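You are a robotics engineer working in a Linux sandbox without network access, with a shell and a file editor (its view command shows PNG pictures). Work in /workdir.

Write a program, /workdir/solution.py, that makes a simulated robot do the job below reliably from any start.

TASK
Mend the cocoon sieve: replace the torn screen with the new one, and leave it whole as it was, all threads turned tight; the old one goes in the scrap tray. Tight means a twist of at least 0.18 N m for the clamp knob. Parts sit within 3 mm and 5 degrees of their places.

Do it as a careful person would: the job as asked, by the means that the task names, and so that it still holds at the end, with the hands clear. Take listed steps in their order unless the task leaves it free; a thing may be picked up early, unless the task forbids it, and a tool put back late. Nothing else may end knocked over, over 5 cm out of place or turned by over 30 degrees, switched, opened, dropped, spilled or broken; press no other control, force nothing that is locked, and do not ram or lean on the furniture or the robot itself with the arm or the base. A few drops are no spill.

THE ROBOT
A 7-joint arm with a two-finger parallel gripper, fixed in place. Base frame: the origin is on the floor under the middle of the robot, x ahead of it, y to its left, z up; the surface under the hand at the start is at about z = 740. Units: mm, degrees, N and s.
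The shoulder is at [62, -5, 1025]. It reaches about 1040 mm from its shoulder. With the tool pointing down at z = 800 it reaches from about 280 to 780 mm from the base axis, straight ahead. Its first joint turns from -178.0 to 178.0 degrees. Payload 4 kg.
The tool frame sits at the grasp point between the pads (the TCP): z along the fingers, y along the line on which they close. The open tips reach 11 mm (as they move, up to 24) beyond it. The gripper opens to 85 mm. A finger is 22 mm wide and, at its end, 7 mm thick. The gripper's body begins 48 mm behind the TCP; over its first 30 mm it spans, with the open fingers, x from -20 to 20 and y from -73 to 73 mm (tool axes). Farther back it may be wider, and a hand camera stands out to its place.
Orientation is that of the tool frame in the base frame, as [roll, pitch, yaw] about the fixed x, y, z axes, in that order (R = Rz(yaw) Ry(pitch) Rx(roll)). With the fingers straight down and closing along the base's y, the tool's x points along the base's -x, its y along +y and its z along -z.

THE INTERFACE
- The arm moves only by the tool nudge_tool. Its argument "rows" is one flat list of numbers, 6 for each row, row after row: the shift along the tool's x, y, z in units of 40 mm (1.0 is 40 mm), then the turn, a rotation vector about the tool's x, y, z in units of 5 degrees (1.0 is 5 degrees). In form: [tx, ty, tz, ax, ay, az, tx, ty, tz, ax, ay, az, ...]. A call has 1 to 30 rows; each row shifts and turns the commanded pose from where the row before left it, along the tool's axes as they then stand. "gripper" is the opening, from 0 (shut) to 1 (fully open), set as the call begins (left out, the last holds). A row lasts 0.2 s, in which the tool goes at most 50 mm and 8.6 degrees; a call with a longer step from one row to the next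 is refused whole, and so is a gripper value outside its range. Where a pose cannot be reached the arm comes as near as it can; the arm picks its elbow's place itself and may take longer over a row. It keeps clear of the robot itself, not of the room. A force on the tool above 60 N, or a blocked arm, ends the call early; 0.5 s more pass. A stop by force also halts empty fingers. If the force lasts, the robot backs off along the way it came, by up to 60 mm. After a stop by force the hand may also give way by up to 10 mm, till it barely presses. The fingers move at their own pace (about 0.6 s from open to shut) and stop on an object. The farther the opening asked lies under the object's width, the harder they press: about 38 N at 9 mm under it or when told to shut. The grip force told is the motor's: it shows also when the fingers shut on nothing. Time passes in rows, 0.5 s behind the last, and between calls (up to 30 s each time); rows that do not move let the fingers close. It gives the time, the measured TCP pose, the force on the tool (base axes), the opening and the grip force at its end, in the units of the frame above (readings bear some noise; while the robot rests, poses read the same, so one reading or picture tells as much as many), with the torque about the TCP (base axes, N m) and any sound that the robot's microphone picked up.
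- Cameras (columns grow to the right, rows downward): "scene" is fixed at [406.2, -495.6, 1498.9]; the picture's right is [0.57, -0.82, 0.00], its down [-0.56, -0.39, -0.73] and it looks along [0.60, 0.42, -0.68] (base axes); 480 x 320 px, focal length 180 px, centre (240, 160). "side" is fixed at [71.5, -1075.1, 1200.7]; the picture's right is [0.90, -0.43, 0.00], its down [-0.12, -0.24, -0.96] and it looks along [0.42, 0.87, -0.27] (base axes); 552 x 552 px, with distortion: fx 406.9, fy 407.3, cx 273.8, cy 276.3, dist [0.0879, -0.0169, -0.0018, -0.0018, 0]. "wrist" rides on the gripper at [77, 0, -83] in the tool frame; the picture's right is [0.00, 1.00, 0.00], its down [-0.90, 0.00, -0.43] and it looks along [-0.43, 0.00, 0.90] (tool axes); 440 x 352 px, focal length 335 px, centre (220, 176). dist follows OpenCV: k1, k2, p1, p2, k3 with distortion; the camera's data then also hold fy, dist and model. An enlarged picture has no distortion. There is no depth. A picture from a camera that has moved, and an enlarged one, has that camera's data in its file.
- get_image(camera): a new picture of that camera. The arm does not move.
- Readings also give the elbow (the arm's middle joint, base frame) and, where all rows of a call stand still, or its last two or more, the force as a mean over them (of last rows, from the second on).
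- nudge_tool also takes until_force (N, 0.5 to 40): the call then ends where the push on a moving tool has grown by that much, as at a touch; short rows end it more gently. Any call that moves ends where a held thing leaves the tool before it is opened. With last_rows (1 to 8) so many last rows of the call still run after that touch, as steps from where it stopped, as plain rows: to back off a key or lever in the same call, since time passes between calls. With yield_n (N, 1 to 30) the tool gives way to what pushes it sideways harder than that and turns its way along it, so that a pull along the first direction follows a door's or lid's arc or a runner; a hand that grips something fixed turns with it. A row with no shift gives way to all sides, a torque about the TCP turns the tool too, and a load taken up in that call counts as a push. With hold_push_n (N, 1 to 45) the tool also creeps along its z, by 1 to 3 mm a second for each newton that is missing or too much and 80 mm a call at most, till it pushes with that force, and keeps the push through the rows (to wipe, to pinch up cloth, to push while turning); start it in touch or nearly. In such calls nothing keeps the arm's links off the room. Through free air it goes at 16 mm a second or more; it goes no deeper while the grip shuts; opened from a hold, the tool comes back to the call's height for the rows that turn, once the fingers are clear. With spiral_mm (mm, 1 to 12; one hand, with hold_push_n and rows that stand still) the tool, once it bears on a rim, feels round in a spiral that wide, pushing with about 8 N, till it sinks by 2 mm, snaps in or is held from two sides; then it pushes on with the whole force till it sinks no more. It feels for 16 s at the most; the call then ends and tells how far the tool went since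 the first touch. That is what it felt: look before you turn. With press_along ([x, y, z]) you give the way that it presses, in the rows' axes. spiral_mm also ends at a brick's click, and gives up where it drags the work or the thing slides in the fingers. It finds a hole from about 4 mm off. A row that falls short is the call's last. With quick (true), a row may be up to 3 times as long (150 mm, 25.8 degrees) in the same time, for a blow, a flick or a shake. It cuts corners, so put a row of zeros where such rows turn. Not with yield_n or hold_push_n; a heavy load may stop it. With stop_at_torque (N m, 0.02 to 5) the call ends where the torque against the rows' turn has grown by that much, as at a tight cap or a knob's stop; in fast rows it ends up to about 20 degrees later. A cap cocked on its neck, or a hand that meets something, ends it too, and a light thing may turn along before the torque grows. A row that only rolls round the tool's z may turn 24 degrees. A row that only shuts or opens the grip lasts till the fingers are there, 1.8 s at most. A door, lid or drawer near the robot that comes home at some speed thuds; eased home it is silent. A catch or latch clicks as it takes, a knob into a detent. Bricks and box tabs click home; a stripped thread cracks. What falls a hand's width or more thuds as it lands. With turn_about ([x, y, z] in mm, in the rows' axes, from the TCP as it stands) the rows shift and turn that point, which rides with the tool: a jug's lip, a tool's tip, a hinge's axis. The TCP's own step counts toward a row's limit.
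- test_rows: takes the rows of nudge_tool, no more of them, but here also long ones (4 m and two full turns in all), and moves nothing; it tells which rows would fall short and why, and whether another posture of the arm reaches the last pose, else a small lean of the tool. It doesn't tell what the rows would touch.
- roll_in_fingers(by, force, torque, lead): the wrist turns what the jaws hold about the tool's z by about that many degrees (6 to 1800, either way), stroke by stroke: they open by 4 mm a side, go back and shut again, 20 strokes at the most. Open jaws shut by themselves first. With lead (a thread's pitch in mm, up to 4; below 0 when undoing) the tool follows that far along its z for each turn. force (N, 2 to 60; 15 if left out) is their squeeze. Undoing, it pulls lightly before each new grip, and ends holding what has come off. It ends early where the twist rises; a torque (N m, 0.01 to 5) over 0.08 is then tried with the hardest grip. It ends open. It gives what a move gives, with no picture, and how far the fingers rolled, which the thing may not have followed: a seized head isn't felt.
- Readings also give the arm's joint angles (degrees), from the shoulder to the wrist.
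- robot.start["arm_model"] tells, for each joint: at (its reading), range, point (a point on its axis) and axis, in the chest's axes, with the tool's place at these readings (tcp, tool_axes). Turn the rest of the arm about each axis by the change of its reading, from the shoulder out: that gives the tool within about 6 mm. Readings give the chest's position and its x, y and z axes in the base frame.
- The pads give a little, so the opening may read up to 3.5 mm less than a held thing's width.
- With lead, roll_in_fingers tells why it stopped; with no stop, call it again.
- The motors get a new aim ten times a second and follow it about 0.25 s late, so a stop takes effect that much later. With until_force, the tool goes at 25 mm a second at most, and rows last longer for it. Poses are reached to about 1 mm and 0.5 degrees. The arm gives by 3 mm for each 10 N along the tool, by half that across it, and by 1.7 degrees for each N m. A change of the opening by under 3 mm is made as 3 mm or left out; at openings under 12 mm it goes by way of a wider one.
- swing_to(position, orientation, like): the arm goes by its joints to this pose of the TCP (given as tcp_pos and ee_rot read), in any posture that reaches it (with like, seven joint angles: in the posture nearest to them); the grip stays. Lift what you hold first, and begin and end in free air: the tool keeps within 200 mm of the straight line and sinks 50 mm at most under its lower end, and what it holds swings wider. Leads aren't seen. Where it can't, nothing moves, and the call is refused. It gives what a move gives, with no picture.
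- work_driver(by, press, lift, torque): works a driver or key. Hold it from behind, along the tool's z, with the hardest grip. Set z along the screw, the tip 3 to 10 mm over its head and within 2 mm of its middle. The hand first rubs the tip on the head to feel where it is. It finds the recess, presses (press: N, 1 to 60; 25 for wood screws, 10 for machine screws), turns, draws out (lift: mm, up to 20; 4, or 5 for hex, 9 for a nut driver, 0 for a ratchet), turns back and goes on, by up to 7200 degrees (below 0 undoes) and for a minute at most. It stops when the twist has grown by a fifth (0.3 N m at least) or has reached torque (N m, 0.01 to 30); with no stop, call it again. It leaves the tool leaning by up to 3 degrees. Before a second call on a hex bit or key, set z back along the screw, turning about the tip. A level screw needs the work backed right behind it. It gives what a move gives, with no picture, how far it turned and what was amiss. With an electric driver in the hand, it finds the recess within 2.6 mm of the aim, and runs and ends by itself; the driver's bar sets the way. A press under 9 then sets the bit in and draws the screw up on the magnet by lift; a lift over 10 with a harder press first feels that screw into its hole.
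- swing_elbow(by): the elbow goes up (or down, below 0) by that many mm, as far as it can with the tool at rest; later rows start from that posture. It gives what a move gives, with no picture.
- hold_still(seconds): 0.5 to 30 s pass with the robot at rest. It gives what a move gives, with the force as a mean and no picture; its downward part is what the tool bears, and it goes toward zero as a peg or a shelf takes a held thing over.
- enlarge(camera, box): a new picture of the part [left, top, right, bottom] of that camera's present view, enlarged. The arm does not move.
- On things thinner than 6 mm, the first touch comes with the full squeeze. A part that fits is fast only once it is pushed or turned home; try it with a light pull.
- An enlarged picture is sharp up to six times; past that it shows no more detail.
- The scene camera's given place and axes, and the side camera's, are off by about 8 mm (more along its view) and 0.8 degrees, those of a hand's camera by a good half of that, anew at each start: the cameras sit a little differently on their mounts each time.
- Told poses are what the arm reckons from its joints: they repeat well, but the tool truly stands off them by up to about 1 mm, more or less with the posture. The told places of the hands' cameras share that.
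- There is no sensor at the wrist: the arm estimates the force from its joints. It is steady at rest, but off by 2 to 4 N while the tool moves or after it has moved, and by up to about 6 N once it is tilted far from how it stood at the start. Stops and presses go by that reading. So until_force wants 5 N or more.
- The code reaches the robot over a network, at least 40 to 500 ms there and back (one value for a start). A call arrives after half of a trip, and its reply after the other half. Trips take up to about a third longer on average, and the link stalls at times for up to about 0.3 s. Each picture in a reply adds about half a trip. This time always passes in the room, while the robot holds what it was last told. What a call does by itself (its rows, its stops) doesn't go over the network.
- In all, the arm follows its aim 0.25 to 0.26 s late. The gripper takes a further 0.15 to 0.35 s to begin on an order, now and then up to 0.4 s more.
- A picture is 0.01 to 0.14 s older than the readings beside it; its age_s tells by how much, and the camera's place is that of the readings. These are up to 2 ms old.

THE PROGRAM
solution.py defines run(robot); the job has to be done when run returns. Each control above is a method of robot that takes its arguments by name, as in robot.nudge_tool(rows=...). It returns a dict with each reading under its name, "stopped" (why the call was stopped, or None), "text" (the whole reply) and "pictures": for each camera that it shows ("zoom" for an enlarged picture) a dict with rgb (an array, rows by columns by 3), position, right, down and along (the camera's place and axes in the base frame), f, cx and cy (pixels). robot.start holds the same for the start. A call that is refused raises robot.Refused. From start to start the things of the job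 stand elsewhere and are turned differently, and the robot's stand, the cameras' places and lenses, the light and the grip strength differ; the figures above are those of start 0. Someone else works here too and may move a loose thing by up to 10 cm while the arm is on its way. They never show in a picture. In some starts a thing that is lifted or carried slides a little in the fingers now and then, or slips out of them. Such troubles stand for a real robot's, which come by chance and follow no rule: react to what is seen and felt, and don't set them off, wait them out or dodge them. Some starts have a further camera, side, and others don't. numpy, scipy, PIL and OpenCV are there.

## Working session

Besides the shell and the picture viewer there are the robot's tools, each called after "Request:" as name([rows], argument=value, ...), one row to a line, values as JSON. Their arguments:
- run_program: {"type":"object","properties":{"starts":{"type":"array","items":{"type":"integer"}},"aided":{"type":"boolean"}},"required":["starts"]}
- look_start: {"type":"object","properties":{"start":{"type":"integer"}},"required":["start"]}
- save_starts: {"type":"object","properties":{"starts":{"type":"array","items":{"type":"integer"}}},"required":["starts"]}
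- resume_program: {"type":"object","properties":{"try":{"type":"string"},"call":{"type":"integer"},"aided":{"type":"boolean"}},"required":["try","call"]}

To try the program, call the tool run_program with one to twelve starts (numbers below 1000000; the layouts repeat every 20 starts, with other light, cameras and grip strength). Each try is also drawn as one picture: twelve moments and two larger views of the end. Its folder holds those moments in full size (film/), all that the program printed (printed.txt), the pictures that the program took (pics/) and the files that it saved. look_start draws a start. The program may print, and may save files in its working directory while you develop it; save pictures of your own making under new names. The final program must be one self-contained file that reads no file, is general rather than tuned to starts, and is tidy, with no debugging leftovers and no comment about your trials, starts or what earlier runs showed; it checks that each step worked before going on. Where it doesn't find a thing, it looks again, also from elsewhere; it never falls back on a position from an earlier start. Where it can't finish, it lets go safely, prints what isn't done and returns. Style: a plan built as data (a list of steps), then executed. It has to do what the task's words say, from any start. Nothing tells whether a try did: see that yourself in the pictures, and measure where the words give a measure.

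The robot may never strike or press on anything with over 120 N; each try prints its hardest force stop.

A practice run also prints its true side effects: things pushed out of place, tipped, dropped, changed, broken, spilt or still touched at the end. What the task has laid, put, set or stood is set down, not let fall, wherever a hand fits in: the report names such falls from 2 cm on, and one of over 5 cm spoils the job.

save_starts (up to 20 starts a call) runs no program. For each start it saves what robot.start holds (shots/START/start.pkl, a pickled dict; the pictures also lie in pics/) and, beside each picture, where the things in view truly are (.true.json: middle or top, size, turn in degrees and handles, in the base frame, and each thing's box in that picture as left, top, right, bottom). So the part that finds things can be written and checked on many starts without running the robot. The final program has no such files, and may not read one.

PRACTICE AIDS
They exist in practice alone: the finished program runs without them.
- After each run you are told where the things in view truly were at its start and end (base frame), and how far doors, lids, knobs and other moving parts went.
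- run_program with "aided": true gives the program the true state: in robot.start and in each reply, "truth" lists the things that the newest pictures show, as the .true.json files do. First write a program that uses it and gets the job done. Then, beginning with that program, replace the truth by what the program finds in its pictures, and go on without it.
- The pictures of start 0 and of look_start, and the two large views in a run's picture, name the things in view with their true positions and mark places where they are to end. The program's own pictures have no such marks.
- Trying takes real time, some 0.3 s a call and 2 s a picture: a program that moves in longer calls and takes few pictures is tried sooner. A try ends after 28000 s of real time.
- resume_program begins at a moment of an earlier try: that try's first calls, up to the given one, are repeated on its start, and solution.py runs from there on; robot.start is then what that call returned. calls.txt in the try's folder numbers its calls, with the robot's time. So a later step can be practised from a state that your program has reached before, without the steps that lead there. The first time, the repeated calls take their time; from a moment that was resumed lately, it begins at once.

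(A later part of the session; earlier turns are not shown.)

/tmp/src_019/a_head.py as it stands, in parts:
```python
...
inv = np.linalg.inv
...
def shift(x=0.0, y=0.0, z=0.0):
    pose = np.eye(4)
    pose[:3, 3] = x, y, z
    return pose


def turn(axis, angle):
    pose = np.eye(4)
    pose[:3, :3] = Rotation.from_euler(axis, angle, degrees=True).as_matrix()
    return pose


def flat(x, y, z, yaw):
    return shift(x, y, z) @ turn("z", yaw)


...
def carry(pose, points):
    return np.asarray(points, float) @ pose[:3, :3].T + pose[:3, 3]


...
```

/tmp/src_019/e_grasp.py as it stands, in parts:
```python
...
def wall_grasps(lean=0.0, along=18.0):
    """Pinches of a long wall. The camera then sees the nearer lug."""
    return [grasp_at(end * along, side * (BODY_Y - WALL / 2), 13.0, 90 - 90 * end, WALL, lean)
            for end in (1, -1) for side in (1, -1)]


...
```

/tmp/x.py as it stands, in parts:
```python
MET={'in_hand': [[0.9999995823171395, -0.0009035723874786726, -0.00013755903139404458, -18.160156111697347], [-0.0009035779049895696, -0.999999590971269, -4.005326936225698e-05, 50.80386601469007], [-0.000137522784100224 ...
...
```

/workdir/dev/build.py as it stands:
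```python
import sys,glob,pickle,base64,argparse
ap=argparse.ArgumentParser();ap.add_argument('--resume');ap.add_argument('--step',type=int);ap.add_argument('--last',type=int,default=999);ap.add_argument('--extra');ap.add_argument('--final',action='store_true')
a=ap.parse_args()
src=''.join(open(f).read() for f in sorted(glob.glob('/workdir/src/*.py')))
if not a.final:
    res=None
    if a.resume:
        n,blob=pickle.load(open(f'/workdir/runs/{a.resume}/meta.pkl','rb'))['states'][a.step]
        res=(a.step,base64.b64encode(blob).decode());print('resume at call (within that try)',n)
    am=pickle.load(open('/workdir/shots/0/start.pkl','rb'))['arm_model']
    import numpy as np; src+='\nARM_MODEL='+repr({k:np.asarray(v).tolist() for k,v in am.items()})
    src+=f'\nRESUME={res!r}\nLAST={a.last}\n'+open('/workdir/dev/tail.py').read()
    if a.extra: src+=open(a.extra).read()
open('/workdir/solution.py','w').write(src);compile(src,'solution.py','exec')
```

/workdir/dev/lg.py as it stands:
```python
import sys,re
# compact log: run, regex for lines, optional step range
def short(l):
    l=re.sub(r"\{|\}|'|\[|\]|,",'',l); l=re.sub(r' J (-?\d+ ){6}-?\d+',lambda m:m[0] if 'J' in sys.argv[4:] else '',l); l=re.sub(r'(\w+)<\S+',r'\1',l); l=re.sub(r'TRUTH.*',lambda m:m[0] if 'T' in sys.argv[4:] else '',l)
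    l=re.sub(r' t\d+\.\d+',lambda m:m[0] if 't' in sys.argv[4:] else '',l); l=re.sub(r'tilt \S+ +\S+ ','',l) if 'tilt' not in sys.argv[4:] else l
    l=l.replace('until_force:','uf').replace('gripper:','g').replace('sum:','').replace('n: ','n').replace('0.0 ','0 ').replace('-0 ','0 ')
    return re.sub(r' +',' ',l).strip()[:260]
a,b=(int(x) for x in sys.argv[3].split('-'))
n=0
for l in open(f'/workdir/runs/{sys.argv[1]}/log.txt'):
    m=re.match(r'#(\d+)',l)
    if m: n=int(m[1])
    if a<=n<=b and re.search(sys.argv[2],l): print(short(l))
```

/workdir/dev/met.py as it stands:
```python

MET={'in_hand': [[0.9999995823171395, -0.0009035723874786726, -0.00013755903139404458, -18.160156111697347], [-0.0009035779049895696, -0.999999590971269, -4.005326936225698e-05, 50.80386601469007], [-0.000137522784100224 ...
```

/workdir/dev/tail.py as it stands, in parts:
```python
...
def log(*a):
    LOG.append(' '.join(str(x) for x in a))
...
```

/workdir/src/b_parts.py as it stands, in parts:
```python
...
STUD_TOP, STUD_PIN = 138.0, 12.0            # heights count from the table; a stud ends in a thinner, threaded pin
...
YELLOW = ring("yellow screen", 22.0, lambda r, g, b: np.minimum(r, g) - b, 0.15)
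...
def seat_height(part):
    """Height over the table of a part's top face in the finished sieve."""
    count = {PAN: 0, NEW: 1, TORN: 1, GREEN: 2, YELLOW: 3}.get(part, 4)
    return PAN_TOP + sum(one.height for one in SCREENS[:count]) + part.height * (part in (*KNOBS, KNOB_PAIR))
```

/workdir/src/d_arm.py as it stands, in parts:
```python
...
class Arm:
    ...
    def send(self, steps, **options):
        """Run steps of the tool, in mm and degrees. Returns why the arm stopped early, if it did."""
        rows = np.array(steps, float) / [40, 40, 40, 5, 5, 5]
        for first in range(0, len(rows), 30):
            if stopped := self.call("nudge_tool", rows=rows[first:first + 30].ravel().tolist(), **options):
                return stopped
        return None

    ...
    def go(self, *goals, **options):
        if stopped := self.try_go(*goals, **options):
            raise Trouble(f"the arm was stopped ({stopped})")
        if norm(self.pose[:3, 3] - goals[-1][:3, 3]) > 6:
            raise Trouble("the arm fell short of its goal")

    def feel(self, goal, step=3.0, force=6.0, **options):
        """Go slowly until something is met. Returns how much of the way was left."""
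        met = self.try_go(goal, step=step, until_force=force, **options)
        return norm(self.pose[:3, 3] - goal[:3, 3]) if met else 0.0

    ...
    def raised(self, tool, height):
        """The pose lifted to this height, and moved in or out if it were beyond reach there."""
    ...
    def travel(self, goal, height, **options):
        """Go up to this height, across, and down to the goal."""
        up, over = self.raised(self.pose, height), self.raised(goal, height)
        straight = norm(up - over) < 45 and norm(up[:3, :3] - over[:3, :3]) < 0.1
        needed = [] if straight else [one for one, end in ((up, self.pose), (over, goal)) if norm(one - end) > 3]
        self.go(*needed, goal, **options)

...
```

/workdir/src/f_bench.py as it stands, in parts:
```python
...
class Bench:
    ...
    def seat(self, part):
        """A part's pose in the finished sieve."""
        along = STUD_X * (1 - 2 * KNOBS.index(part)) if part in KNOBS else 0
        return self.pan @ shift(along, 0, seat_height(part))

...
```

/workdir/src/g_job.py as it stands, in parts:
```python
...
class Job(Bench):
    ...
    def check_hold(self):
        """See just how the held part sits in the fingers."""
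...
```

```bash
cd /workdir && grep -c . runs/021_start62/log.txt; grep -E "^X|TROUBLE|STOP" runs/021_start62/log.txt | cut -c1-200; python3 dev/lg.py 021_start62 '' 1-18
```

```text
430
X ==== 0 0 0
X play [ 0.56 -0.75  0.  ] 2.35
#12 t863.8 slip_on  {'until_force': 6.0, 'n': 10, 'sum': [0.0, -0.7, 14.5, 0.1, 0.1, 0.2]} [547.1, -221.8, 897.0] [179.6, -0.3, 15.7] F [0.6, -0.2, 1.5] M [0.13, 0.17, 0.13] w 8.1 J [-39, 41, -26, 80,
X play [ 0.15 -0.74 -0.  ] 2.38
#20 t873.2 slip_on  {'until_force': 6.0, 'n': 10, 'sum': [-1.0, -0.6, 14.2, 0.1, -0.2, -0.2]} [547.2, -221.6, 896.8] [179.5, -0.3, 15.7] F [-1.0, 0.2, 2.3] M [-0.07, -0.31, 0.0] w 8.1 J [-39, 40, -25,
X play [-0.02 -0.79 -0.  ] 2.98
#28 t882.5 slip_on  {'until_force': 6.0, 'n': 10, 'sum': [-0.4, -0.2, 14.2, -0.1, 0.1, 0.1]} [546.9, -221.7, 896.7] [179.8, -0.5, 15.3] F [-0.7, -0.6, 1.6] M [0.29, -0.02, -0.03] w 8.1 J [-39, 40, -25
X play [-0.19 -0.02 -0.  ] 2.41
#36 t891.8 slip_on  {'until_force': 6.0, 'n': 10, 'sum': [-0.3, -0.2, 14.3, -0.1, 0.1, 0.0]} [547.4, -221.9, 897.1] [179.8, -0.2, 15.6] F [-0.6, 2.4, 1.2] M [0.21, 0.17, 0.1] w 8.1 J [-39, 40, -25, 80
#37 t893.1 slip_on  {'until_force': 8, 'n': 10, 'sum': [-0.4, 0.0, 37.3, 0.2, -0.2, 0.0]} [547.5, -221.4, 896.1] [179.3, -0.2, 15.7] F [-1.4, 1.8, 0.6] M [0.18, -0.06, 0.11] w 8.1 J [-38, 40, -24, 81,
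!!!! TROUBLE the yellow screen sticks on the studs
X trouble the yellow screen sticks on the studs
X lift 0.0
X ==== 0.8 0 0
X play [-0.02 -0.43  0.  ] 2.63
#50 t914.0 slip_on  {'until_force': 6.0, 'n': 10, 'sum': [0.5, -0.4, 14.2, 0.2, 0.2, -0.1]} [547.2, -221.8, 897.2] [179.7, -0.2, 15.5] F [-0.6, 0.6, 1.3] M [0.14, -0.21, 0.16] w 8.1 J [-38, 40, -24, 8
X play [-0.53 -0.5   0.  ] 2.38
#58 t923.3 slip_on  {'until_force': 6.0, 'n': 10, 'sum': [0.2, -0.3, 14.5, -0.1, 0.1, -0.2]} [547.7, -221.8, 897.1] [179.9, -0.2, 15.8] F [0.0, 0.0, -0.3] M [0.4, 0.09, -0.04] w 8.1 J [-38, 40, -24, 8
X play [-0.69 -0.39  0.  ] 2.72
#66 t932.4 slip_on  {'until_force': 6.0, 'n': 10, 'sum': [0.2, 0.2, 13.8, 0.1, -0.2, 0.2]} [547.7, -221.9, 897.6] [179.9, -0.2, 15.5] F [-0.7, -0.1, 0.9] M [0.32, 0.08, 0.06] w 8.1 J [-38, 40, -23, 80
X play [-0.25 -0.16  0.  ] 2.18
#74 t941.7 slip_on  {'until_force': 6.0, 'n': 10, 'sum': [-0.1, -0.4, 14.1, 0.1, 0.1, -0.1]} [546.2, -222.2, 896.7] [179.9, -0.6, 15.3] F [-1.3, -0.2, 1.7] M [0.35, 0.09, -0.03] w 8.1 J [-38, 40, -23,
#75 t942.9 slip_on  {'until_force': 8, 'n': 10, 'sum': [0.6, -0.1, 36.9, 0.1, -0.6, -0.2]} [546.9, -222.0, 896.1] [-179.8, -0.4, 15.5] F [-1.1, 0.8, 1.3] M [0.33, 0.02, -0.19] w 8.1 J [-38, 40, -23, 8
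!!!! TROUBLE the yellow screen sticks on the studs
X trouble the yellow screen sticks on the studs
X lift 0.0
X ==== -0.8 0 0.2
X play [0.51 0.24 0.  ] 2.41
#88 t963.9 slip_on  {'until_force': 6.0, 'n': 10, 'sum': [0.1, 0.1, 14.4, -0.1, 0.1, 0.0]} [547.1, -222.1, 897.3] [180.0, 0.2, 15.8] F [-0.9, 1.6, 0.4] M [0.22, 0.09, -0.08] w 8.1 J [-37, 40, -22, 80,
X play [1.   0.33 0.  ] 2.42
#96 t973.1 slip_on  {'until_force': 6.0, 'n': 10, 'sum': [0.3, 0.2, 14.6, 0.1, 0.1, -0.1]} [546.6, -222.1, 898.0] [179.9, 0.1, 16.1] F [-1.7, 1.6, 0.1] M [0.43, 0.09, -0.36] w 8.1 J [-37, 40, -22, 80,
X play [0.63 0.76 0.  ] 2.35
#104 t982.3 slip_on  {'until_force': 6.0, 'n': 10, 'sum': [-0.1, 0.5, 14.3, -0.1, 0.1, 0.3]} [547.8, -222.1, 898.1] [-179.9, 0.1, 15.7] F [-1.5, 0.9, 0.1] M [0.39, 0.05, -0.09] w 8.1 J [-37, 40, -22, 
X play [0.62 0.11 0.  ] 2.31
#112 t991.5 slip_on  {'until_force': 6.0, 'n': 10, 'sum': [0.5, -0.1, 14.2, 0.1, 0.1, -0.1]} [547.7, -222.0, 897.4] [179.9, 0.1, 15.8] F [-2.2, 2.2, 1.4] M [0.2, -0.18, 0.04] w 8.1 J [-37, 40, -22, 80
#113 t992.8 slip_on  {'until_force': 8, 'n': 10, 'sum': [-0.8, 0.1, 37.8, 0.1, 0.1, 0.0]} [547.6, -221.5, 896.5] [179.5, 0.1, 15.7] F [-0.2, 2.0, 0.7] M [0.18, 0.03, -0.05] w 8.1 J [-36, 40, -21, 80, 
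!!!! TROUBLE the yellow screen sticks on the studs
X trouble the yellow screen sticks on the studs
X lift 0.0
X ==== 0 1 0
X play [ 0.75 -1.02 -0.  ] 2.9
X seated
X lift 0.0
X ==== 0 2 -0.2
X play [0.43 0.49 0.  ] 2.91
X seated
X lift 0.0
X ==== 0 2.6 0
X play [0.91 0.29 0.  ] 3.35
X seated
X lift 0.0
X ==== 1 1 0.3
X play [-0.15 -0.56  0.  ] 2.8
X seated
X lift 0.0
X ==== -1 1 -0.3
X play [ 0.84 -0.5   0.  ] 2.82
#182 t1112.9 slip_on  {'until_force': 6.0, 'n': 11, 'sum': [1.0, -0.3, 15.1, 0.0, -0.1, -0.2]} [547.2, -221.3, 896.3] [179.6, 0.0, 15.2] F [-1.4, -0.5, 1.9] M [0.23, -0.3, -0.08] w 8.1 J [-36, 40, -20
X play [ 0.98 -1.14  0.  ] 3.03
X seated
X lift 0.0
X ==== 0 1 0.5
X play [ 0.01 -0.13  0.  ] 2.75
X seated
X lift 0.0
X ==== 0 1 -0.5
X play [ 0.16 -0.26 -0.  ] 2.6
#218 t1172.1 slip_on  {'until_force': 6.0, 'n': 10, 'sum': [-0.6, -0.3, 14.0, 0.1, -0.1, 0.1]} [546.4, -221.2, 896.8] [179.8, 0.1, 15.1] F [-0.1, -0.2, -0.4] M [0.16, -0.06, -0.12] w 8.1 J [-36, 40, -
X play [-0.38 -0.65 -0.  ] 2.6
#226 t1181.4 slip_on  {'until_force': 6.0, 'n': 10, 'sum': [-0.3, -0.5, 14.6, -0.1, 0.0, -0.1]} [546.6, -221.6, 896.3] [179.8, 0.0, 15.3] F [-0.7, -0.6, 1.1] M [0.12, -0.12, -0.04] w 8.1 J [-35, 40, -
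X play [-0.74  0.13  0.  ] 2.45
#234 t1190.6 slip_on  {'until_force': 6.0, 'n': 10, 'sum': [-0.4, 0.1, 14.6, 0.0, 0.1, 0.1]} [546.6, -221.3, 897.2] [179.8, 0.4, 14.8] F [0.0, 0.4, 0.2] M [0.21, 0.2, 0.17] w 8.1 J [-35, 40, -19, 80, 
X play [-0.91  0.11  0.  ] 2.26
#242 t1199.9 slip_on  {'until_force': 6.0, 'n': 9, 'sum': [0.2, -0.4, 13.4, -0.1, -0.4, -0.1]} [546.7, -221.3, 895.6] [179.6, 0.0, 15.1] F [-0.8, 0.5, 2.1] M [0.13, -0.05, -0.11] w 8.1 J [-35, 40, -19
#243 t1201.2 slip_on  {'until_force': 8, 'n': 9, 'sum': [0.5, -0.1, 36.0, 0.4, -0.1, 0.0]} [547.3, -221.2, 893.6] [179.9, -0.1, 15.2] F [-1.4, -1.2, 0.2] M [0.26, -0.14, -0.14] w 8.1 J [-35, 40, -19, 
!!!! TROUBLE the yellow screen sticks on the studs
X trouble the yellow screen sticks on the studs
X lift 0.0
#1 travel n1 0.2 0.8 1.2 0 0.2 0.3 547.5 -223.0 928.3 -179.9 0.2 15.2 F -0.5 -1.0 0.1 M 0.16 0.03 -0.11 w 8.1
err 0.38 -0.2 -0.82 0.04 0.21 -0.29
#2 pic0 look
fit yellow screen 543.24 -277.36 917.21 yaw 15.18 q 0.96
fit yellow screen 543.24 -277.36 917.21 yaw 15.19 q 0.96
check_hold slid -0.26 0.18 -0.3 -0.01 -0.01 -0.03
#3 slip_on uf 15 n30 -0.6 -0.6 18.9 -0.1 0.2 -0.4 547.0 -222.1 909.6 179.9 -0.4 15.7 F 0.2 0.3 0.1 M 0.01 0.01 -0.12 w 8.1
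#4 slip_on uf 15 n5 -0.8 0.1 0.8 0 0 0 546.7 -222.2 908.8 179.9 -0.3 15.6 F 0.3 0.7 0.6 M 0.13 0.18 -0.09 w 8.1
err 0.7 1.2 0.16 -0.02 -0.33 0.03
#5 slip_on uf 12 n2 0.3 0.6 4.5 0.1 -0.3 0 546.6 -222.3 904.4 -179.9 0.4 15.7 F 0.2 1.8 2.5 M 0.4 0.33 -0.17 w 8.1
err -0.53 0.45 0.06 -0.01 0.4 0.13
#6 slip_on n2 3.0 0 0 0 0 0 548.2 -221.8 903.8 -179.9 0.4 15.8 F -1.2 1.6 1.0 M 0.34 0.26 -0.08 w 8.1
#7 slip_on n2 -6.0 0 0 0 0 0 546.0 -222.2 904.3 -179.9 -0.1 16.0 F 3.4 3.5 0 M 0.36 0.15 -0.12 w 8.1
#8 slip_on n2 3.0 3.0 0 0 0 0 546.4 -222.8 903.7 -179.7 0.4 15.9 F -1.6 5.7 1.4 M 0.27 0.17 -0.2 w 8.1
#9 slip_on n2 0 -6.0 0 0 0 0 545.9 -220.5 904.5 -179.9 0.1 15.9 F 0.3 -0.8 0.7 M 0.24 -0.01 0.2 w 8.1
#10 slip_on n2 0 3.0 0 0 0 0 546.5 -222.5 903.9 -179.8 0.1 15.8 F -0.2 1.8 0.8 M 0.2 0.03 0.12 w 8.1
X play 0.56 -0.75 0. 2.35
#11 slip_on n1 0.7 -0.9 0.6 -0.2 0.1 0.2 547.1 -222.1 903.8 179.9 0.1 15.8 F -1.2 1.3 0.2 M 0.27 0.01 0.14 w 8.1
err 0.16 -0.67 0.46 -0.13 0.06 0.23
#12 slip_on uf 6.0 n10 0 -0.7 14.5 0.1 0.1 0.2 547.1 -221.8 897.0 179.6 -0.3 15.7 F 0.6 -0.2 1.5 M 0.13 0.17 0.13 w 8.1 STOP stopped in row 8: the force on the tool changed by as much as was asked; the commanded pos
err 0.16 -0.37 7.66 -0.31 -0.41 0.13
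#13 slip_on uf 12 n3 -0.5 0.9 -7.3 0.4 -0.3 -0.2 547.0 -222.2 904.7 -179.6 0.4 15.7 F 0.3 -0.6 -0.6 M 0.32 -0.07 -0.03 w 8.1
err 0.15 0.53 0.36 0.27 0.48 -0.17
#14 slip_on n2 3.0 0 0 0 0 0 548.3 -221.9 903.9 -179.5 0.5 15.7 F -2.7 0.6 0.3 M 0.29 -0.04 -0.07 w 8.1
#15 slip_on n2 -6.0 0 0 0 0 0 546.0 -222.5 904.9 -179.5 0.2 15.8 F 2.6 1.3 -0.5 M 0.32 -0.08 -0.21 w 8.1
#16 slip_on n2 3.0 3.0 0 0 0 0 546.6 -222.6 904.6 -179.3 0.5 15.7 F -2.2 4.2 1.6 M 0.22 -0.05 -0.17 w 8.1
#17 slip_on n2 0 -6.0 0 0 0 0 545.8 -220.7 904.3 -179.6 0.4 15.7 F 0.4 -1.1 0.1 M 0.3 -0.09 -0.07 w 8.1
#18 slip_on n2 0 3.0 0 0 0 0 546.3 -222.3 904.1 -179.5 0.4 15.7 F -0.9 0.7 0.2 M 0.19 -0.21 -0.08 w 8.1
X play 0.15 -0.74 -0. 2.38
```

```bash
cd /workdir && grep -m1 -o "STOP.*" runs/021_start62/log.txt; sed -i 's/r\[.stopped.\]\[:90\]/r["stopped"][:200]/' dev/tail.py && cat > dev/x7.py <<'E'

def experiment(job, first):
    a = job.arm; part = YELLOW
    m = MET
    job.held, job.in_hand, job.pan = part, np.array(m['in_hand']), np.array(m['pan'])
    job.grasp = wall_grasps()[0]
    pan = job.pan
    tips = STUD_TOP + part.height - seat_height(part)
    for mode in ('spiral', 'star'):
      for dx, dy, dr in [(0, 0, 0), (1.2, 0, 0), (-1.2, 0, 0.3), (0, 2.8, 0), (1.4, 1.3, 0.3), (-1.4, 1.3, -0.3), (0, 1, 0.6), (0, 1, -0.6)]:
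        job.pan = pan @ flat(dx, dy, 0, dr); log('X ====', mode, dx, dy, dr)
        try:
            job.travel(shift(0, 0, tips + 18) @ job.seat(part) @ inv(job.in_hand))
            job.check_hold()
            tool = job.seat(part) @ inv(job.in_hand)
            wiggle = [shift(*carry(turn("z", 137.5 * index), [1.3, 0, tips + height])) @ tool for index, height in enumerate(np.arange(1.5, -3, -0.35))]
            a.go(shift(0, 0, tips + 3) @ tool, *wiggle, shift(0, 0, tips - 8) @ tool, step=1.6, until_force=15)
            for k in range(5):
                left = a.feel(shift(0, 0, -1.5) @ tool, step=2.5); log('X left', round(left, 1))
                if left < 4: break
                if mode == 'spiral':
                    a.send(np.zeros((3, 6)), hold_push_n=6, spiral_mm=3); log('X', a.reading['text'].split('\n')[-1][:250])
                else:
                    way = carry(turn('z', 90 + 72 * k), [1, 0, 0]); way = np.r_[way, 0, 0, 0]
                    a.send([[0, 0, 1.5, 0, 0, 0]] * 2 + [way] * 4 + [-way] * 8 + [way] * 4)
        except Trouble as t: log('X trouble', t)
        log('X lift', a.feel(a.raised(a.pose, 935), step=5, force=20))
E
cat dev/met.py dev/x7.py > /tmp/x.py; python3 dev/build.py --extra /tmp/x.py --resume 019_start62 --step 13
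```

```text
STOP stopped in row 8: the force on the tool changed by as much as was asked; the commanded pos 
resume at call (within that try) 193
```

Request:
resume_program(try="019_start62", call=204, aided=true)

```text
start 62: the program ran to its end; ended at 1097 s after 88 calls; force stops 0; side effects: sv coarse is still touched; picture: runs/022_start62/film.png
truly, at the start (base frame, mm): sieve pan middle [543.0, -275.0, 809.0], turned -164.0 degrees; new screen middle [745.0, -567.0, 751.0], turned -98.0 degrees; green screen middle [543.0, -275.0, 817.0], turned -164.0 degrees; yellow screen middle [543.0, -275.0, 839.0], turned -164.0 degrees; clamp frame middle [543.0, -275.0, 858.0], turned -164.0 degrees; clamp knob middle [632.0, -249.0, 873.0], turned -164.0 degrees; clamp knob middle [453.0, -300.0, 873.0], turned -164.0 degrees; torn screen middle [543.0, -275.0, 795.0], turned -164.0 degrees; scrap tray top [653.0, 71.0, 744.0], turned -108.0 degrees; scrap tray middle [653.0, 71.0, 757.0], turned -108.0 degrees
truly, at the end (base frame, mm): sieve pan middle [541.0, -267.0, 809.0], turned -162.0 degrees; new screen middle [542.0, -267.0, 795.0], turned -162.0 degrees; green screen middle [542.0, -267.0, 817.0], turned -162.0 degrees; yellow screen middle [543.0, -276.0, 913.0], turned -165.0 degrees; clamp frame middle [414.0, -143.0, 748.0], turned -164.0 degrees; clamp knob middle [438.0, -444.0, 747.0], turned 98.0 degrees; torn screen middle [654.0, 69.0, 755.0], turned -107.0 degrees; scrap tray top [653.0, 71.0, 744.0], turned -108.0 degrees; scrap tray middle [653.0, 71.0, 757.0], turned -108.0 degrees; aerator leaflet middle [939.0, -15.0, 873.0], turned -90.0 degrees
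```

```bash
cd /workdir && grep -E "^X|TROUBLE|slid" runs/022_start62/log.txt | grep -v "lift 0.0" | cut -c1-250; grep -m1 -o "STOP.*" runs/022_start62/log.txt
```

```text
X ==== spiral 0 0 0
      check_hold slid [-0.26  0.18 -0.3  -0.01 -0.01 -0.03]
X left 37.0
X stopped in row 3: it sank and bears again, or is held from two sides; the commanded pose is now the measured one
X left 0.0
X ==== spiral 1.2 0 0
      check_hold slid [-0.34  0.19 -0.07 -0.01 -0.02 -0.15]
X left 37.4
X stopped in row 3: it sank and bears again, or is held from two sides; the commanded pose is now the measured one
X left 0.0
X ==== spiral -1.2 0 0.3
      check_hold slid [-0.31  0.18 -0.38 -0.01 -0.04 -0.1 ]
X left 1.3
X ==== spiral 0 2.8 0
      check_hold slid [-0.35  0.21 -0.3  -0.01 -0.05 -0.16]
X left 36.6
X chest axes: [[1.0, 0.0, 0.0001], [0.0, 1.0, -0.0001], [-0.0001, 0.0001, 1.0]]
X left 0.0
X ==== spiral 1.4 1.3 0.3
      check_hold slid [-0.35  0.14  0.22 -0.02 -0.05 -0.06]
X left 39.7
X stopped in row 3: it sank and bears again, or is held from two sides; the commanded pose is now the measured one
X left 2.1
X ==== spiral -1.4 1.3 -0.3
      check_hold slid [-0.35  0.3  -1.82 -0.02 -0.03 -0.18]
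X left 40.3
X stopped in row 3: it sank and bears again, or is held from two sides; the commanded pose is now the measured one
X left 0.0
X ==== spiral 0 1 0.6
      check_hold slid [-0.22  0.24 -3.83 -0.02  0.02 -0.05]
X left 35.7
X stopped in row 3: it sank and bears again, or is held from two sides; the commanded pose is now the measured one
X left 2.1
X ==== spiral 0 1 -0.6
      check_hold slid [-0.24  0.27 -4.38 -0.02  0.07 -0.12]
X left 44.4
X chest axes: [[1.0, 0.0, 0.0], [0.0, 1.0, 0.0], [0.0, 0.0, 1.0]]
X left 37.1
X stopped in row 3: it sank and bears again, or is held from two sides; the commanded pose is now the measured one
X left 2.8
X ==== star 0 0 0
!!!! TROUBLE the yellow screen has slid in the fingers
X trouble the yellow screen has slid in the fingers
X ==== star 1.2 0 0
!!!! TROUBLE the yellow screen has slid in the fingers
X trouble the yellow screen has slid in the fingers
X ==== star -1.2 0 0.3
!!!! TROUBLE the yellow screen has slid in the fingers
X trouble the yellow screen has slid in the fingers
X ==== star 0 2.8 0
!!!! TROUBLE the yellow screen has slid in the fingers
X trouble the yellow screen has slid in the fingers
X ==== star 1.4 1.3 0.3
!!!! TROUBLE the yellow screen has slid in the fingers
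X trouble the yellow screen has slid in the fingers
X ==== star -1.4 1.3 -0.3
!!!! TROUBLE the yellow screen has slid in the fingers
X trouble the yellow screen has slid in the fingers
X ==== star 0 1 0.6
!!!! TROUBLE the yellow screen has slid in the fingers
X trouble the yellow screen has slid in the fingers
X ==== star 0 1 -0.6
!!!! TROUBLE the yellow screen has slid in the fingers
X trouble the yellow screen has slid in the fingers
STOP stopped in row 6: the force on the tool changed by as much as was asked; the commanded pose now lies on the row's line, as far along as the tool got 
```

```bash
cd /workdir && python3 dev/lg.py 022_start62 "^#|====" 1-70 t | grep -v -E "pic|travel" | cut -c1-215 | sed 's/STOP stopped in row/STOP/; s/the force on the tool changed.*//'
```

```text
#3 t853.0 uf 15 n30 -0.6 -0.6 18.9 -0.1 0.2 -0.4 547.4 -222.1 909.6 179.9 -0.3 15.7 F -0.3 0.2 0.2 M 0.03 -0.07 -0.12 w 8.1
#4 t855.4 uf 15 n9 0.4 -0.3 6.1 0 0 0 547.6 -221.6 903.1 179.9 -0.3 15.8 F -0.5 -0.5 0.7 M 0.23 0.12 0.06 w 8.1
#5 t857.1 uf 6.0 n18 -0.9 0.9 43.3 0.1 -0.3 0.2 547.2 -221.8 896.8 179.8 -0.3 15.7 F 0.4 0.1 0.2 M 0.22 -0.02 -0.02 w 8.1 STOP 6: 
#6 t866.1 hold_push_n6 spiral_mm: 3 n3 0 0 0 0 0 0 545.8 -220.9 861.1 179.4 0 16.4 F 0.7 -0.9 3.0 M 0.42 -0.03 0.05 w 8.1 STOP 3: it sank and bears again or is held from two sides; the commanded pose 
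#7 t867.1 uf 6.0 n2 0.8 2.1 1.3 0.6 0 0.8 547.4 -221.8 861.1 179.8 0 15.8 F -0.7 1.0 3.8 M 0.22 -0.04 0.07 w 8.1
#8 t870.8 uf 20 n15 0 0.3 -73.9 0 0 0 547.4 -222.8 934.3 179.7 -0.1 15.9 F -0.3 -0.5 -1.0 M 0.14 -0.11 -0.11 w 8.1
X ==== spiral 1.2 0 0
#11 t878.5 uf 15 n30 -0.6 -0.1 18.7 0.1 -0.1 -0.3 547.1 -222.1 910.1 -179.9 0.2 15.7 F 0.4 -0.2 0.1 M 0.19 0.33 -0.09 w 8.1
#12 t880.9 uf 15 n9 0.4 -0.2 6.2 0 0 0 548.0 -222.0 902.9 -179.9 0.2 15.7 F -1.3 0 1.6 M 0.1 0.13 -0.1 w 8.1
#13 t882.7 uf 6.0 n18 0.2 0.5 43.3 -0.1 0.2 0 548.1 -221.6 897.0 -179.8 0 15.7 F -0.6 1.4 1.2 M 0.11 0.14 0 w 8.1 STOP 6: 
#14 t888.7 hold_push_n6 spiral_mm: 3 n3 0 0 0 0 0 0 547.8 -220.8 860.9 179.4 -0.2 15.0 F 0.4 -1.1 0.6 M 0.3 -0.06 -0.03 w 8.1 STOP 3: it sank and bears again or is held from two sides; the commanded p
#15 t889.5 uf 6.0 n1 0 1.7 1.3 0.6 -0.2 -0.7 547.8 -221.8 861.0 179.9 -0.1 15.6 F -1.0 1.0 2.9 M 0.19 -0.17 -0.11 w 8.1
#16 t893.2 uf 20 n15 0.1 0.1 -74.0 0 0 0 549.0 -222.4 933.8 179.8 0.3 15.8 F -0.4 -1.0 -1.3 M 0.23 -0.14 0.03 w 8.1
X ==== spiral -1.2 0 0.3
#19 t900.9 uf 15 n30 0.2 -0.5 19.1 0 -0.3 -0.1 545.7 -222.1 909.7 -179.9 0.2 15.9 F 0.8 -0.1 0.4 M 0.25 -0.04 -0.22 w 8.1
#20 t903.3 uf 15 n9 0.4 -0.2 6.2 0 0 0 545.5 -222.1 903.9 -179.9 0.1 16.0 F 1.1 -0.3 0.5 M 0.24 0.08 0.04 w 8.1
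#21 t907.9 uf 6.0 n18 0 1.0 44.0 -0.1 0.1 0.1 546.1 -222.4 861.0 180 0 15.7 F 0.1 0.6 1.8 M 0.3 -0.05 -0.07 w 8.1 STOP 18: 
#22 t911.5 uf 20 n15 0 0 -74.0 0 0 0 546.1 -222.8 935.0 -179.9 0.1 16.0 F 0.1 -0.5 -0.9 M 0.12 -0.11 0.03 w 8.1
X ==== spiral 0 2.8 0
#25 t919.4 uf 15 n30 -0.5 -1.6 19.4 0.3 0 -0.3 546.0 -219.6 911.3 179.9 -0.2 15.8 F 1.6 -2.5 1.9 M -0.07 -0.19 -0.24 w 8.1
#26 t922.0 uf 15 n10 1.0 0.8 6.3 0 0 0 546.4 -220 904.3 -179.9 0.1 15.7 F 0.4 -3.5 1.5 M 0.15 -0.13 -0.06 w 8.1
#27 t923.8 uf 6.0 n18 0 0.1 44.5 -0.1 0.1 0 547.1 -220 896.4 -180 0.1 15.7 F -0.6 -2.9 -1.1 M 0.25 -0.05 0.09 w 8.1 STOP 6: 
#28 t945.0 hold_push_n6 spiral_mm: 3 n3 0 0 0 0 0 0 547.6 -220.1 860.7 -179.8 -0.2 14.2 F 0 3.7 4.7 M 0.44 -0.23 0.28 w 8.1 the tool went since the first touch: 0.3 0 -0.2
#29 t945.8 uf 6.0 n1 -1.2 -0.3 0.9 -0.2 -0.3 -1.5 545.9 -221.3 860.8 -179.8 -0.1 15.4 F 0.1 3.8 5.3 M 0.52 -0.52 -0.23 w 8.1
#30 t949.4 uf 20 n15 0.1 -0.3 -74.2 0 0 0 544.3 -223.4 931.4 -179.8 0.3 15.8 F -1.0 -1.3 -1.4 M 0.44 0.05 -0.15 w 8.1
X ==== spiral 1.4 1.3 0.3
#33 t957.2 uf 15 n30 -1.1 -1.1 20.5 0.2 0.2 -0.2 546.9 -220.2 910.1 179.8 -0.1 16.1 F 0.1 -0.6 0.6 M 0.17 0.18 0.14 w 8.1
#34 t959.8 uf 15 n10 1.0 0.8 6.3 0 0 0 547.6 -221.0 906.2 179.4 1.0 15.9 F -1.6 1.1 6.8 M -0.29 0.77 0.05 w 8.1
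#35 t961.5 uf 6.0 n19 0.8 -0.1 46.9 0.6 0.9 0 547.4 -220.3 899.0 -180 0.5 15.7 F -1.7 -0.5 0.2 M 0.22 0.13 -0.23 w 8.1 STOP 5: 
#36 t968.0 hold_push_n6 spiral_mm: 3 n3 0 0 0 0 0 0 545.5 -219.9 860.4 179.0 -3.4 16.0 F 0.5 -0.6 1.5 M 0.16 0.07 -0.02 w 8.1 STOP 3: it sank and bears again or is held from two sides; the commanded p
#37 t969.6 uf 6.0 n2 1.9 1.7 1.2 1.0 -3.5 0.1 546.7 -220.6 861.0 179.9 -1.7 15.6 F -0.2 -1.3 1.5 M 0.27 0.03 -0.19 w 8.1 STOP 2: 
#38 t973.2 uf 20 n15 2.2 0.1 -74.0 0 0 0 546.1 -219.2 934.7 179.4 -1.7 16.1 F -0.1 -0.5 -1.4 M 0.25 0.01 -0.03 w 8.1
X ==== spiral -1.4 1.3 -0.3
#41 t981.0 uf 15 n30 0.2 0.7 17.1 0.1 0.1 -0.3 545.6 -222.2 911.3 -179.8 0.1 15.9 F -1.0 0.6 -0.6 M 0.21 -0.09 -0.06 w 8.1
#42 t983.3 uf 15 n8 -0.2 -1.3 6.0 0 0 0 545.8 -221.9 906.1 179.8 0.3 15.7 F 0.8 -0.8 2.1 M 0.25 0.1 -0.05 w 8.1
#43 t984.9 uf 6.0 n18 0 0 44.7 0.2 0.3 0.3 546.2 -221.2 901.7 179.7 0.5 15.8 F 1.2 -0.5 1.7 M 0.15 0.29 -0.01 w 8.1 STOP 5: 
#44 t995.5 hold_push_n6 spiral_mm: 3 n3 0 0 0 0 0 0 546.2 -220.8 860.5 -179.3 -4.5 14.7 F 0.2 -0.5 1.0 M 0.06 -0.04 0.03 w 8.1 STOP 3: it sank and bears again or is held from two sides; the commanded 
#45 t996.4 uf 6.0 n1 -0.7 1.0 -0.9 -0.7 -4.5 -0.7 546.5 -221.1 863.9 -180 -1.0 15.5 F -1.0 1.4 4.6 M 0.07 -0.44 -0.07 w 8.1
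#46 t1000.2 uf 20 n15 1.2 0 -71.1 0 0 0 547.2 -221.5 932.1 -179.8 -0.1 15.5 F -0.2 -0.3 -1.3 M 0.16 0.1 -0.26 w 8.1
X ==== spiral 0 1 0.6
#49 t1007.9 uf 15 n30 0.3 -0.4 17.8 -0.3 -0.1 -0.3 546.3 -221.7 913.4 179.9 0.4 16.4 F -0.8 0.3 -0.1 M 0.06 -0.03 -0.09 w 8.1
#50 t1010.3 uf 15 n9 0.4 -0.2 6.2 0 0 0 546.7 -221.5 906.7 179.9 0.4 16.4 F -0.4 -0.3 1.1 M 0.13 -0.07 0.16 w 8.1
#51 t1012.2 uf 6.0 n18 -0.4 0.1 43.3 0.1 0.4 0.2 547.0 -221.5 899.1 179.4 0.8 16.4 F 0.2 -0.1 1.1 M 0.09 0.26 -0.18 w 8.1 STOP 6: 
#52 t1022.3 hold_push_n6 spiral_mm: 3 n3 0 0 0 0 0 0 545.1 -218.5 863.3 177.1 -2.7 15.9 F -0.5 -0.6 -0.1 M 0.04 0.08 -0.1 w 8.1 STOP 3: it sank and bears again or is held from two sides; the commanded
#53 t1023.6 uf 6.0 n2 0.2 3.5 0 2.9 -2.7 -0.4 546.0 -219.9 864.3 179.1 -1.3 15.9 F -1.5 -0.3 -0.9 M 0.22 -0.05 -0.01 w 8.1 STOP 2: 
#54 t1027.3 uf 20 n15 1.6 1.1 -70.7 0 0 0 545.6 -219.4 934.5 178.6 -1.4 15.9 F -0.5 -0.3 -0.6 M 0.21 -0.1 0.07 w 8.1
X ==== spiral 0 1 -0.6
#57 t1035.0 uf 15 n30 -0.4 0.7 18.9 -0.1 0.4 -0.1 547.3 -222.4 915.5 179.7 -0.7 15.4 F -1.1 0.2 4.5 M 0.17 -0.34 0.07 w 8.1
#58 t1037.4 uf 15 n9 0.4 -0.3 6.2 0 0 0 547.9 -222.3 912.0 179.4 -1.1 15.4 F -2.1 0.1 8.6 M -0.01 -0.73 -0.04 w 8.1
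#59 t1038.9 uf 6.0 n20 -1.0 -0.8 48.0 0.6 -1.0 0.3 547.2 -221.8 908.4 179.3 -0.6 15.4 F -1.3 -0.1 5.5 M 0.11 -0.22 -0.09 w 8.4 STOP 4: 
#60 t1055.7 hold_push_n6 spiral_mm: 3 n3 0 0 0 0 0 0 546.9 -223.1 902.8 179.2 -3.4 13.0 F 1.3 0.3 3.4 M -0.07 -0.27 0.1 w 8.1 the tool went since the first touch: -0.3 -1.3 -5.7
#61 t1057.3 uf 6.0 n16 -0.5 -1.3 38.8 0.9 -3.3 -2.1 546.6 -222.9 901.0 179.4 -3.1 13.3 F 1.2 1.5 1.8 M 0.02 -0.25 0.12 w 8.1 STOP 5: 
#62 t1075.8 hold_push_n6 spiral_mm: 3 n3 0 0 0 0 0 0 555.0 -227.1 859.6 -179.9 4.4 9.0 F 0.7 -0.5 -0.5 M 0.06 -0.02 0.19 w 8.1 STOP 3: it sank and bears again or is held from two sides; the commanded 
#63 t1077.6 uf 6.0 n5 -6.7 -6.6 -4.1 -0.3 4.5 -6.1 550.1 -222.4 863.6 179.9 1.4 13.1 F 1.2 -0.1 1.6 M 0.22 0.22 -0.15 w 8.1 STOP 5: 
#64 t1081.3 uf 20 n15 -1.7 0.1 -71.4 0 0 0 549.3 -223.2 934.0 -179.8 0.9 13.8 F 0 -1.2 -1.6 M 0.23 -0.03 0.03 w 8.1
X ==== star 0 0 0
#67 t1083.2 uf 20 n1 0 0 -0.6 0 0 0 546.5 -223.0 933.8 179.6 0 15.5 F 0 -0.6 -1.2 M 0.16 0.05 -0.01 w 8.1
X ==== star 1.2 0 0
#70 t1085.1 uf 20 n1 0 0 -1.9 0 0 0 548.6 -222.2 935.6 -179.8 0 16.0 F -0.6 -0.3 -1.1 M 0.19 -0.03 0.05 w 8.1
X ==== star -1.2 0 0.3
```

```bash
cd /workdir && sed -i "s/for mode in ('spiral', 'star'):/for mode in ('star', 'star'):/" dev/x7.py && cat dev/met.py dev/x7.py > /tmp/x.py; python3 dev/build.py --extra /tmp/x.py --resume 019_start62 --step 13
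```

```text
resume at call (within that try) 193
```

Request:
resume_program(try="019_start62", call=204, aided=true)

```text
start 62: the program ran to its end; ended at 1066 s after 101 calls; force stops 0; side effects: sv coarse is still touched; picture: runs/023_start62/film.png
truly, at the start (base frame, mm): sieve pan middle [543.0, -275.0, 809.0], turned -164.0 degrees; new screen middle [745.0, -567.0, 751.0], turned -98.0 degrees; green screen middle [543.0, -275.0, 817.0], turned -164.0 degrees; yellow screen middle [543.0, -275.0, 839.0], turned -164.0 degrees; clamp frame middle [543.0, -275.0, 858.0], turned -164.0 degrees; clamp knob middle [632.0, -249.0, 873.0], turned -164.0 degrees; clamp knob middle [453.0, -300.0, 873.0], turned -164.0 degrees; torn screen middle [543.0, -275.0, 795.0], turned -164.0 degrees; scrap tray top [653.0, 71.0, 744.0], turned -108.0 degrees; scrap tray middle [653.0, 71.0, 757.0], turned -108.0 degrees
truly, at the end (base frame, mm): sieve pan middle [542.0, -274.0, 809.0], turned -164.0 degrees; new screen middle [543.0, -275.0, 795.0], turned -164.0 degrees; green screen middle [543.0, -275.0, 817.0], turned -164.0 degrees; yellow screen middle [543.0, -275.0, 913.0], turned -165.0 degrees; clamp frame middle [414.0, -143.0, 748.0], turned -164.0 degrees; clamp knob middle [438.0, -444.0, 747.0], turned 98.0 degrees; torn screen middle [654.0, 69.0, 755.0], turned -107.0 degrees; scrap tray top [653.0, 71.0, 744.0], turned -108.0 degrees; scrap tray middle [653.0, 71.0, 757.0], turned -108.0 degrees; aerator leaflet middle [939.0, -15.0, 873.0], turned -90.0 degrees
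```

```bash
cd /workdir && grep -E "^X|TROUBLE|slid" runs/023_start62/log.txt | grep -v "lift 0.0" | cut -c1-250 | tr '\n' ' ' | sed 's/X ====/\n/g; s/  */ /g'
```

```text
 star 0 0 0 check_hold slid [-0.26 0.18 -0.3 -0.01 -0.01 -0.03] X left 31.7 X left 3.5 
 star 1.2 0 0 check_hold slid [-0.12 0.14 -2.22 -0.01 0.01 -0.02] X left 36.8 X left 31.7 X left 11.3 X left 1.1 
 star -1.2 0 0.3 check_hold slid [-0.21 0.24 -1.83 -0.01 0.02 -0.1 ] X left 40.1 X left 26.8 X left 4.3 X left 0.0 
 star 0 2.8 0 check_hold slid [ 0.08 0.03 -3.54 -0.01 0.06 0.18] X left 39.2 X left 25.9 X left 16.3 X left 14.7 X left 10.5 
 star 1.4 1.3 0.3 check_hold slid [ 0.08 0.31 -4.24 -0.01 0.1 -0.02] X left 38.5 X left 16.0 X left 5.6 X left 2.8 
 star -1.4 1.3 -0.3 check_hold slid [-0.23 0.25 -4.12 -0.02 0.13 -0.22] X left 38.1 X left 34.2 X left 31.6 X left 0.0 
 star 0 1 0.6 !!!! TROUBLE the yellow screen has slid in the fingers X trouble the yellow screen has slid in the fingers 
 star 0 1 -0.6 !!!! TROUBLE the yellow screen has slid in the fingers X trouble the yellow screen has slid in the fingers 
 star 0 0 0 !!!! TROUBLE the yellow screen has slid in the fingers X trouble the yellow screen has slid in the fingers 
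 star 1.2 0 0 !!!! TROUBLE the yellow screen has slid in the fingers X trouble the yellow screen has slid in the fingers 
 star -1.2 0 0.3 !!!! TROUBLE the yellow screen has slid in the fingers X trouble the yellow screen has slid in the fingers 
 star 0 2.8 0 !!!! TROUBLE the yellow screen has slid in the fingers X trouble the yellow screen has slid in the fingers 
 star 1.4 1.3 0.3 !!!! TROUBLE the yellow screen has slid in the fingers X trouble the yellow screen has slid in the fingers 
 star -1.4 1.3 -0.3 !!!! TROUBLE the yellow screen has slid in the fingers X trouble the yellow screen has slid in the fingers 
 star 0 1 0.6 !!!! TROUBLE the yellow screen has slid in the fingers X trouble the yellow screen has slid in the fingers 
 star 0 1 -0.6 !!!! TROUBLE the yellow screen has slid in the fingers X trouble the yellow screen has slid in the fingers 
```

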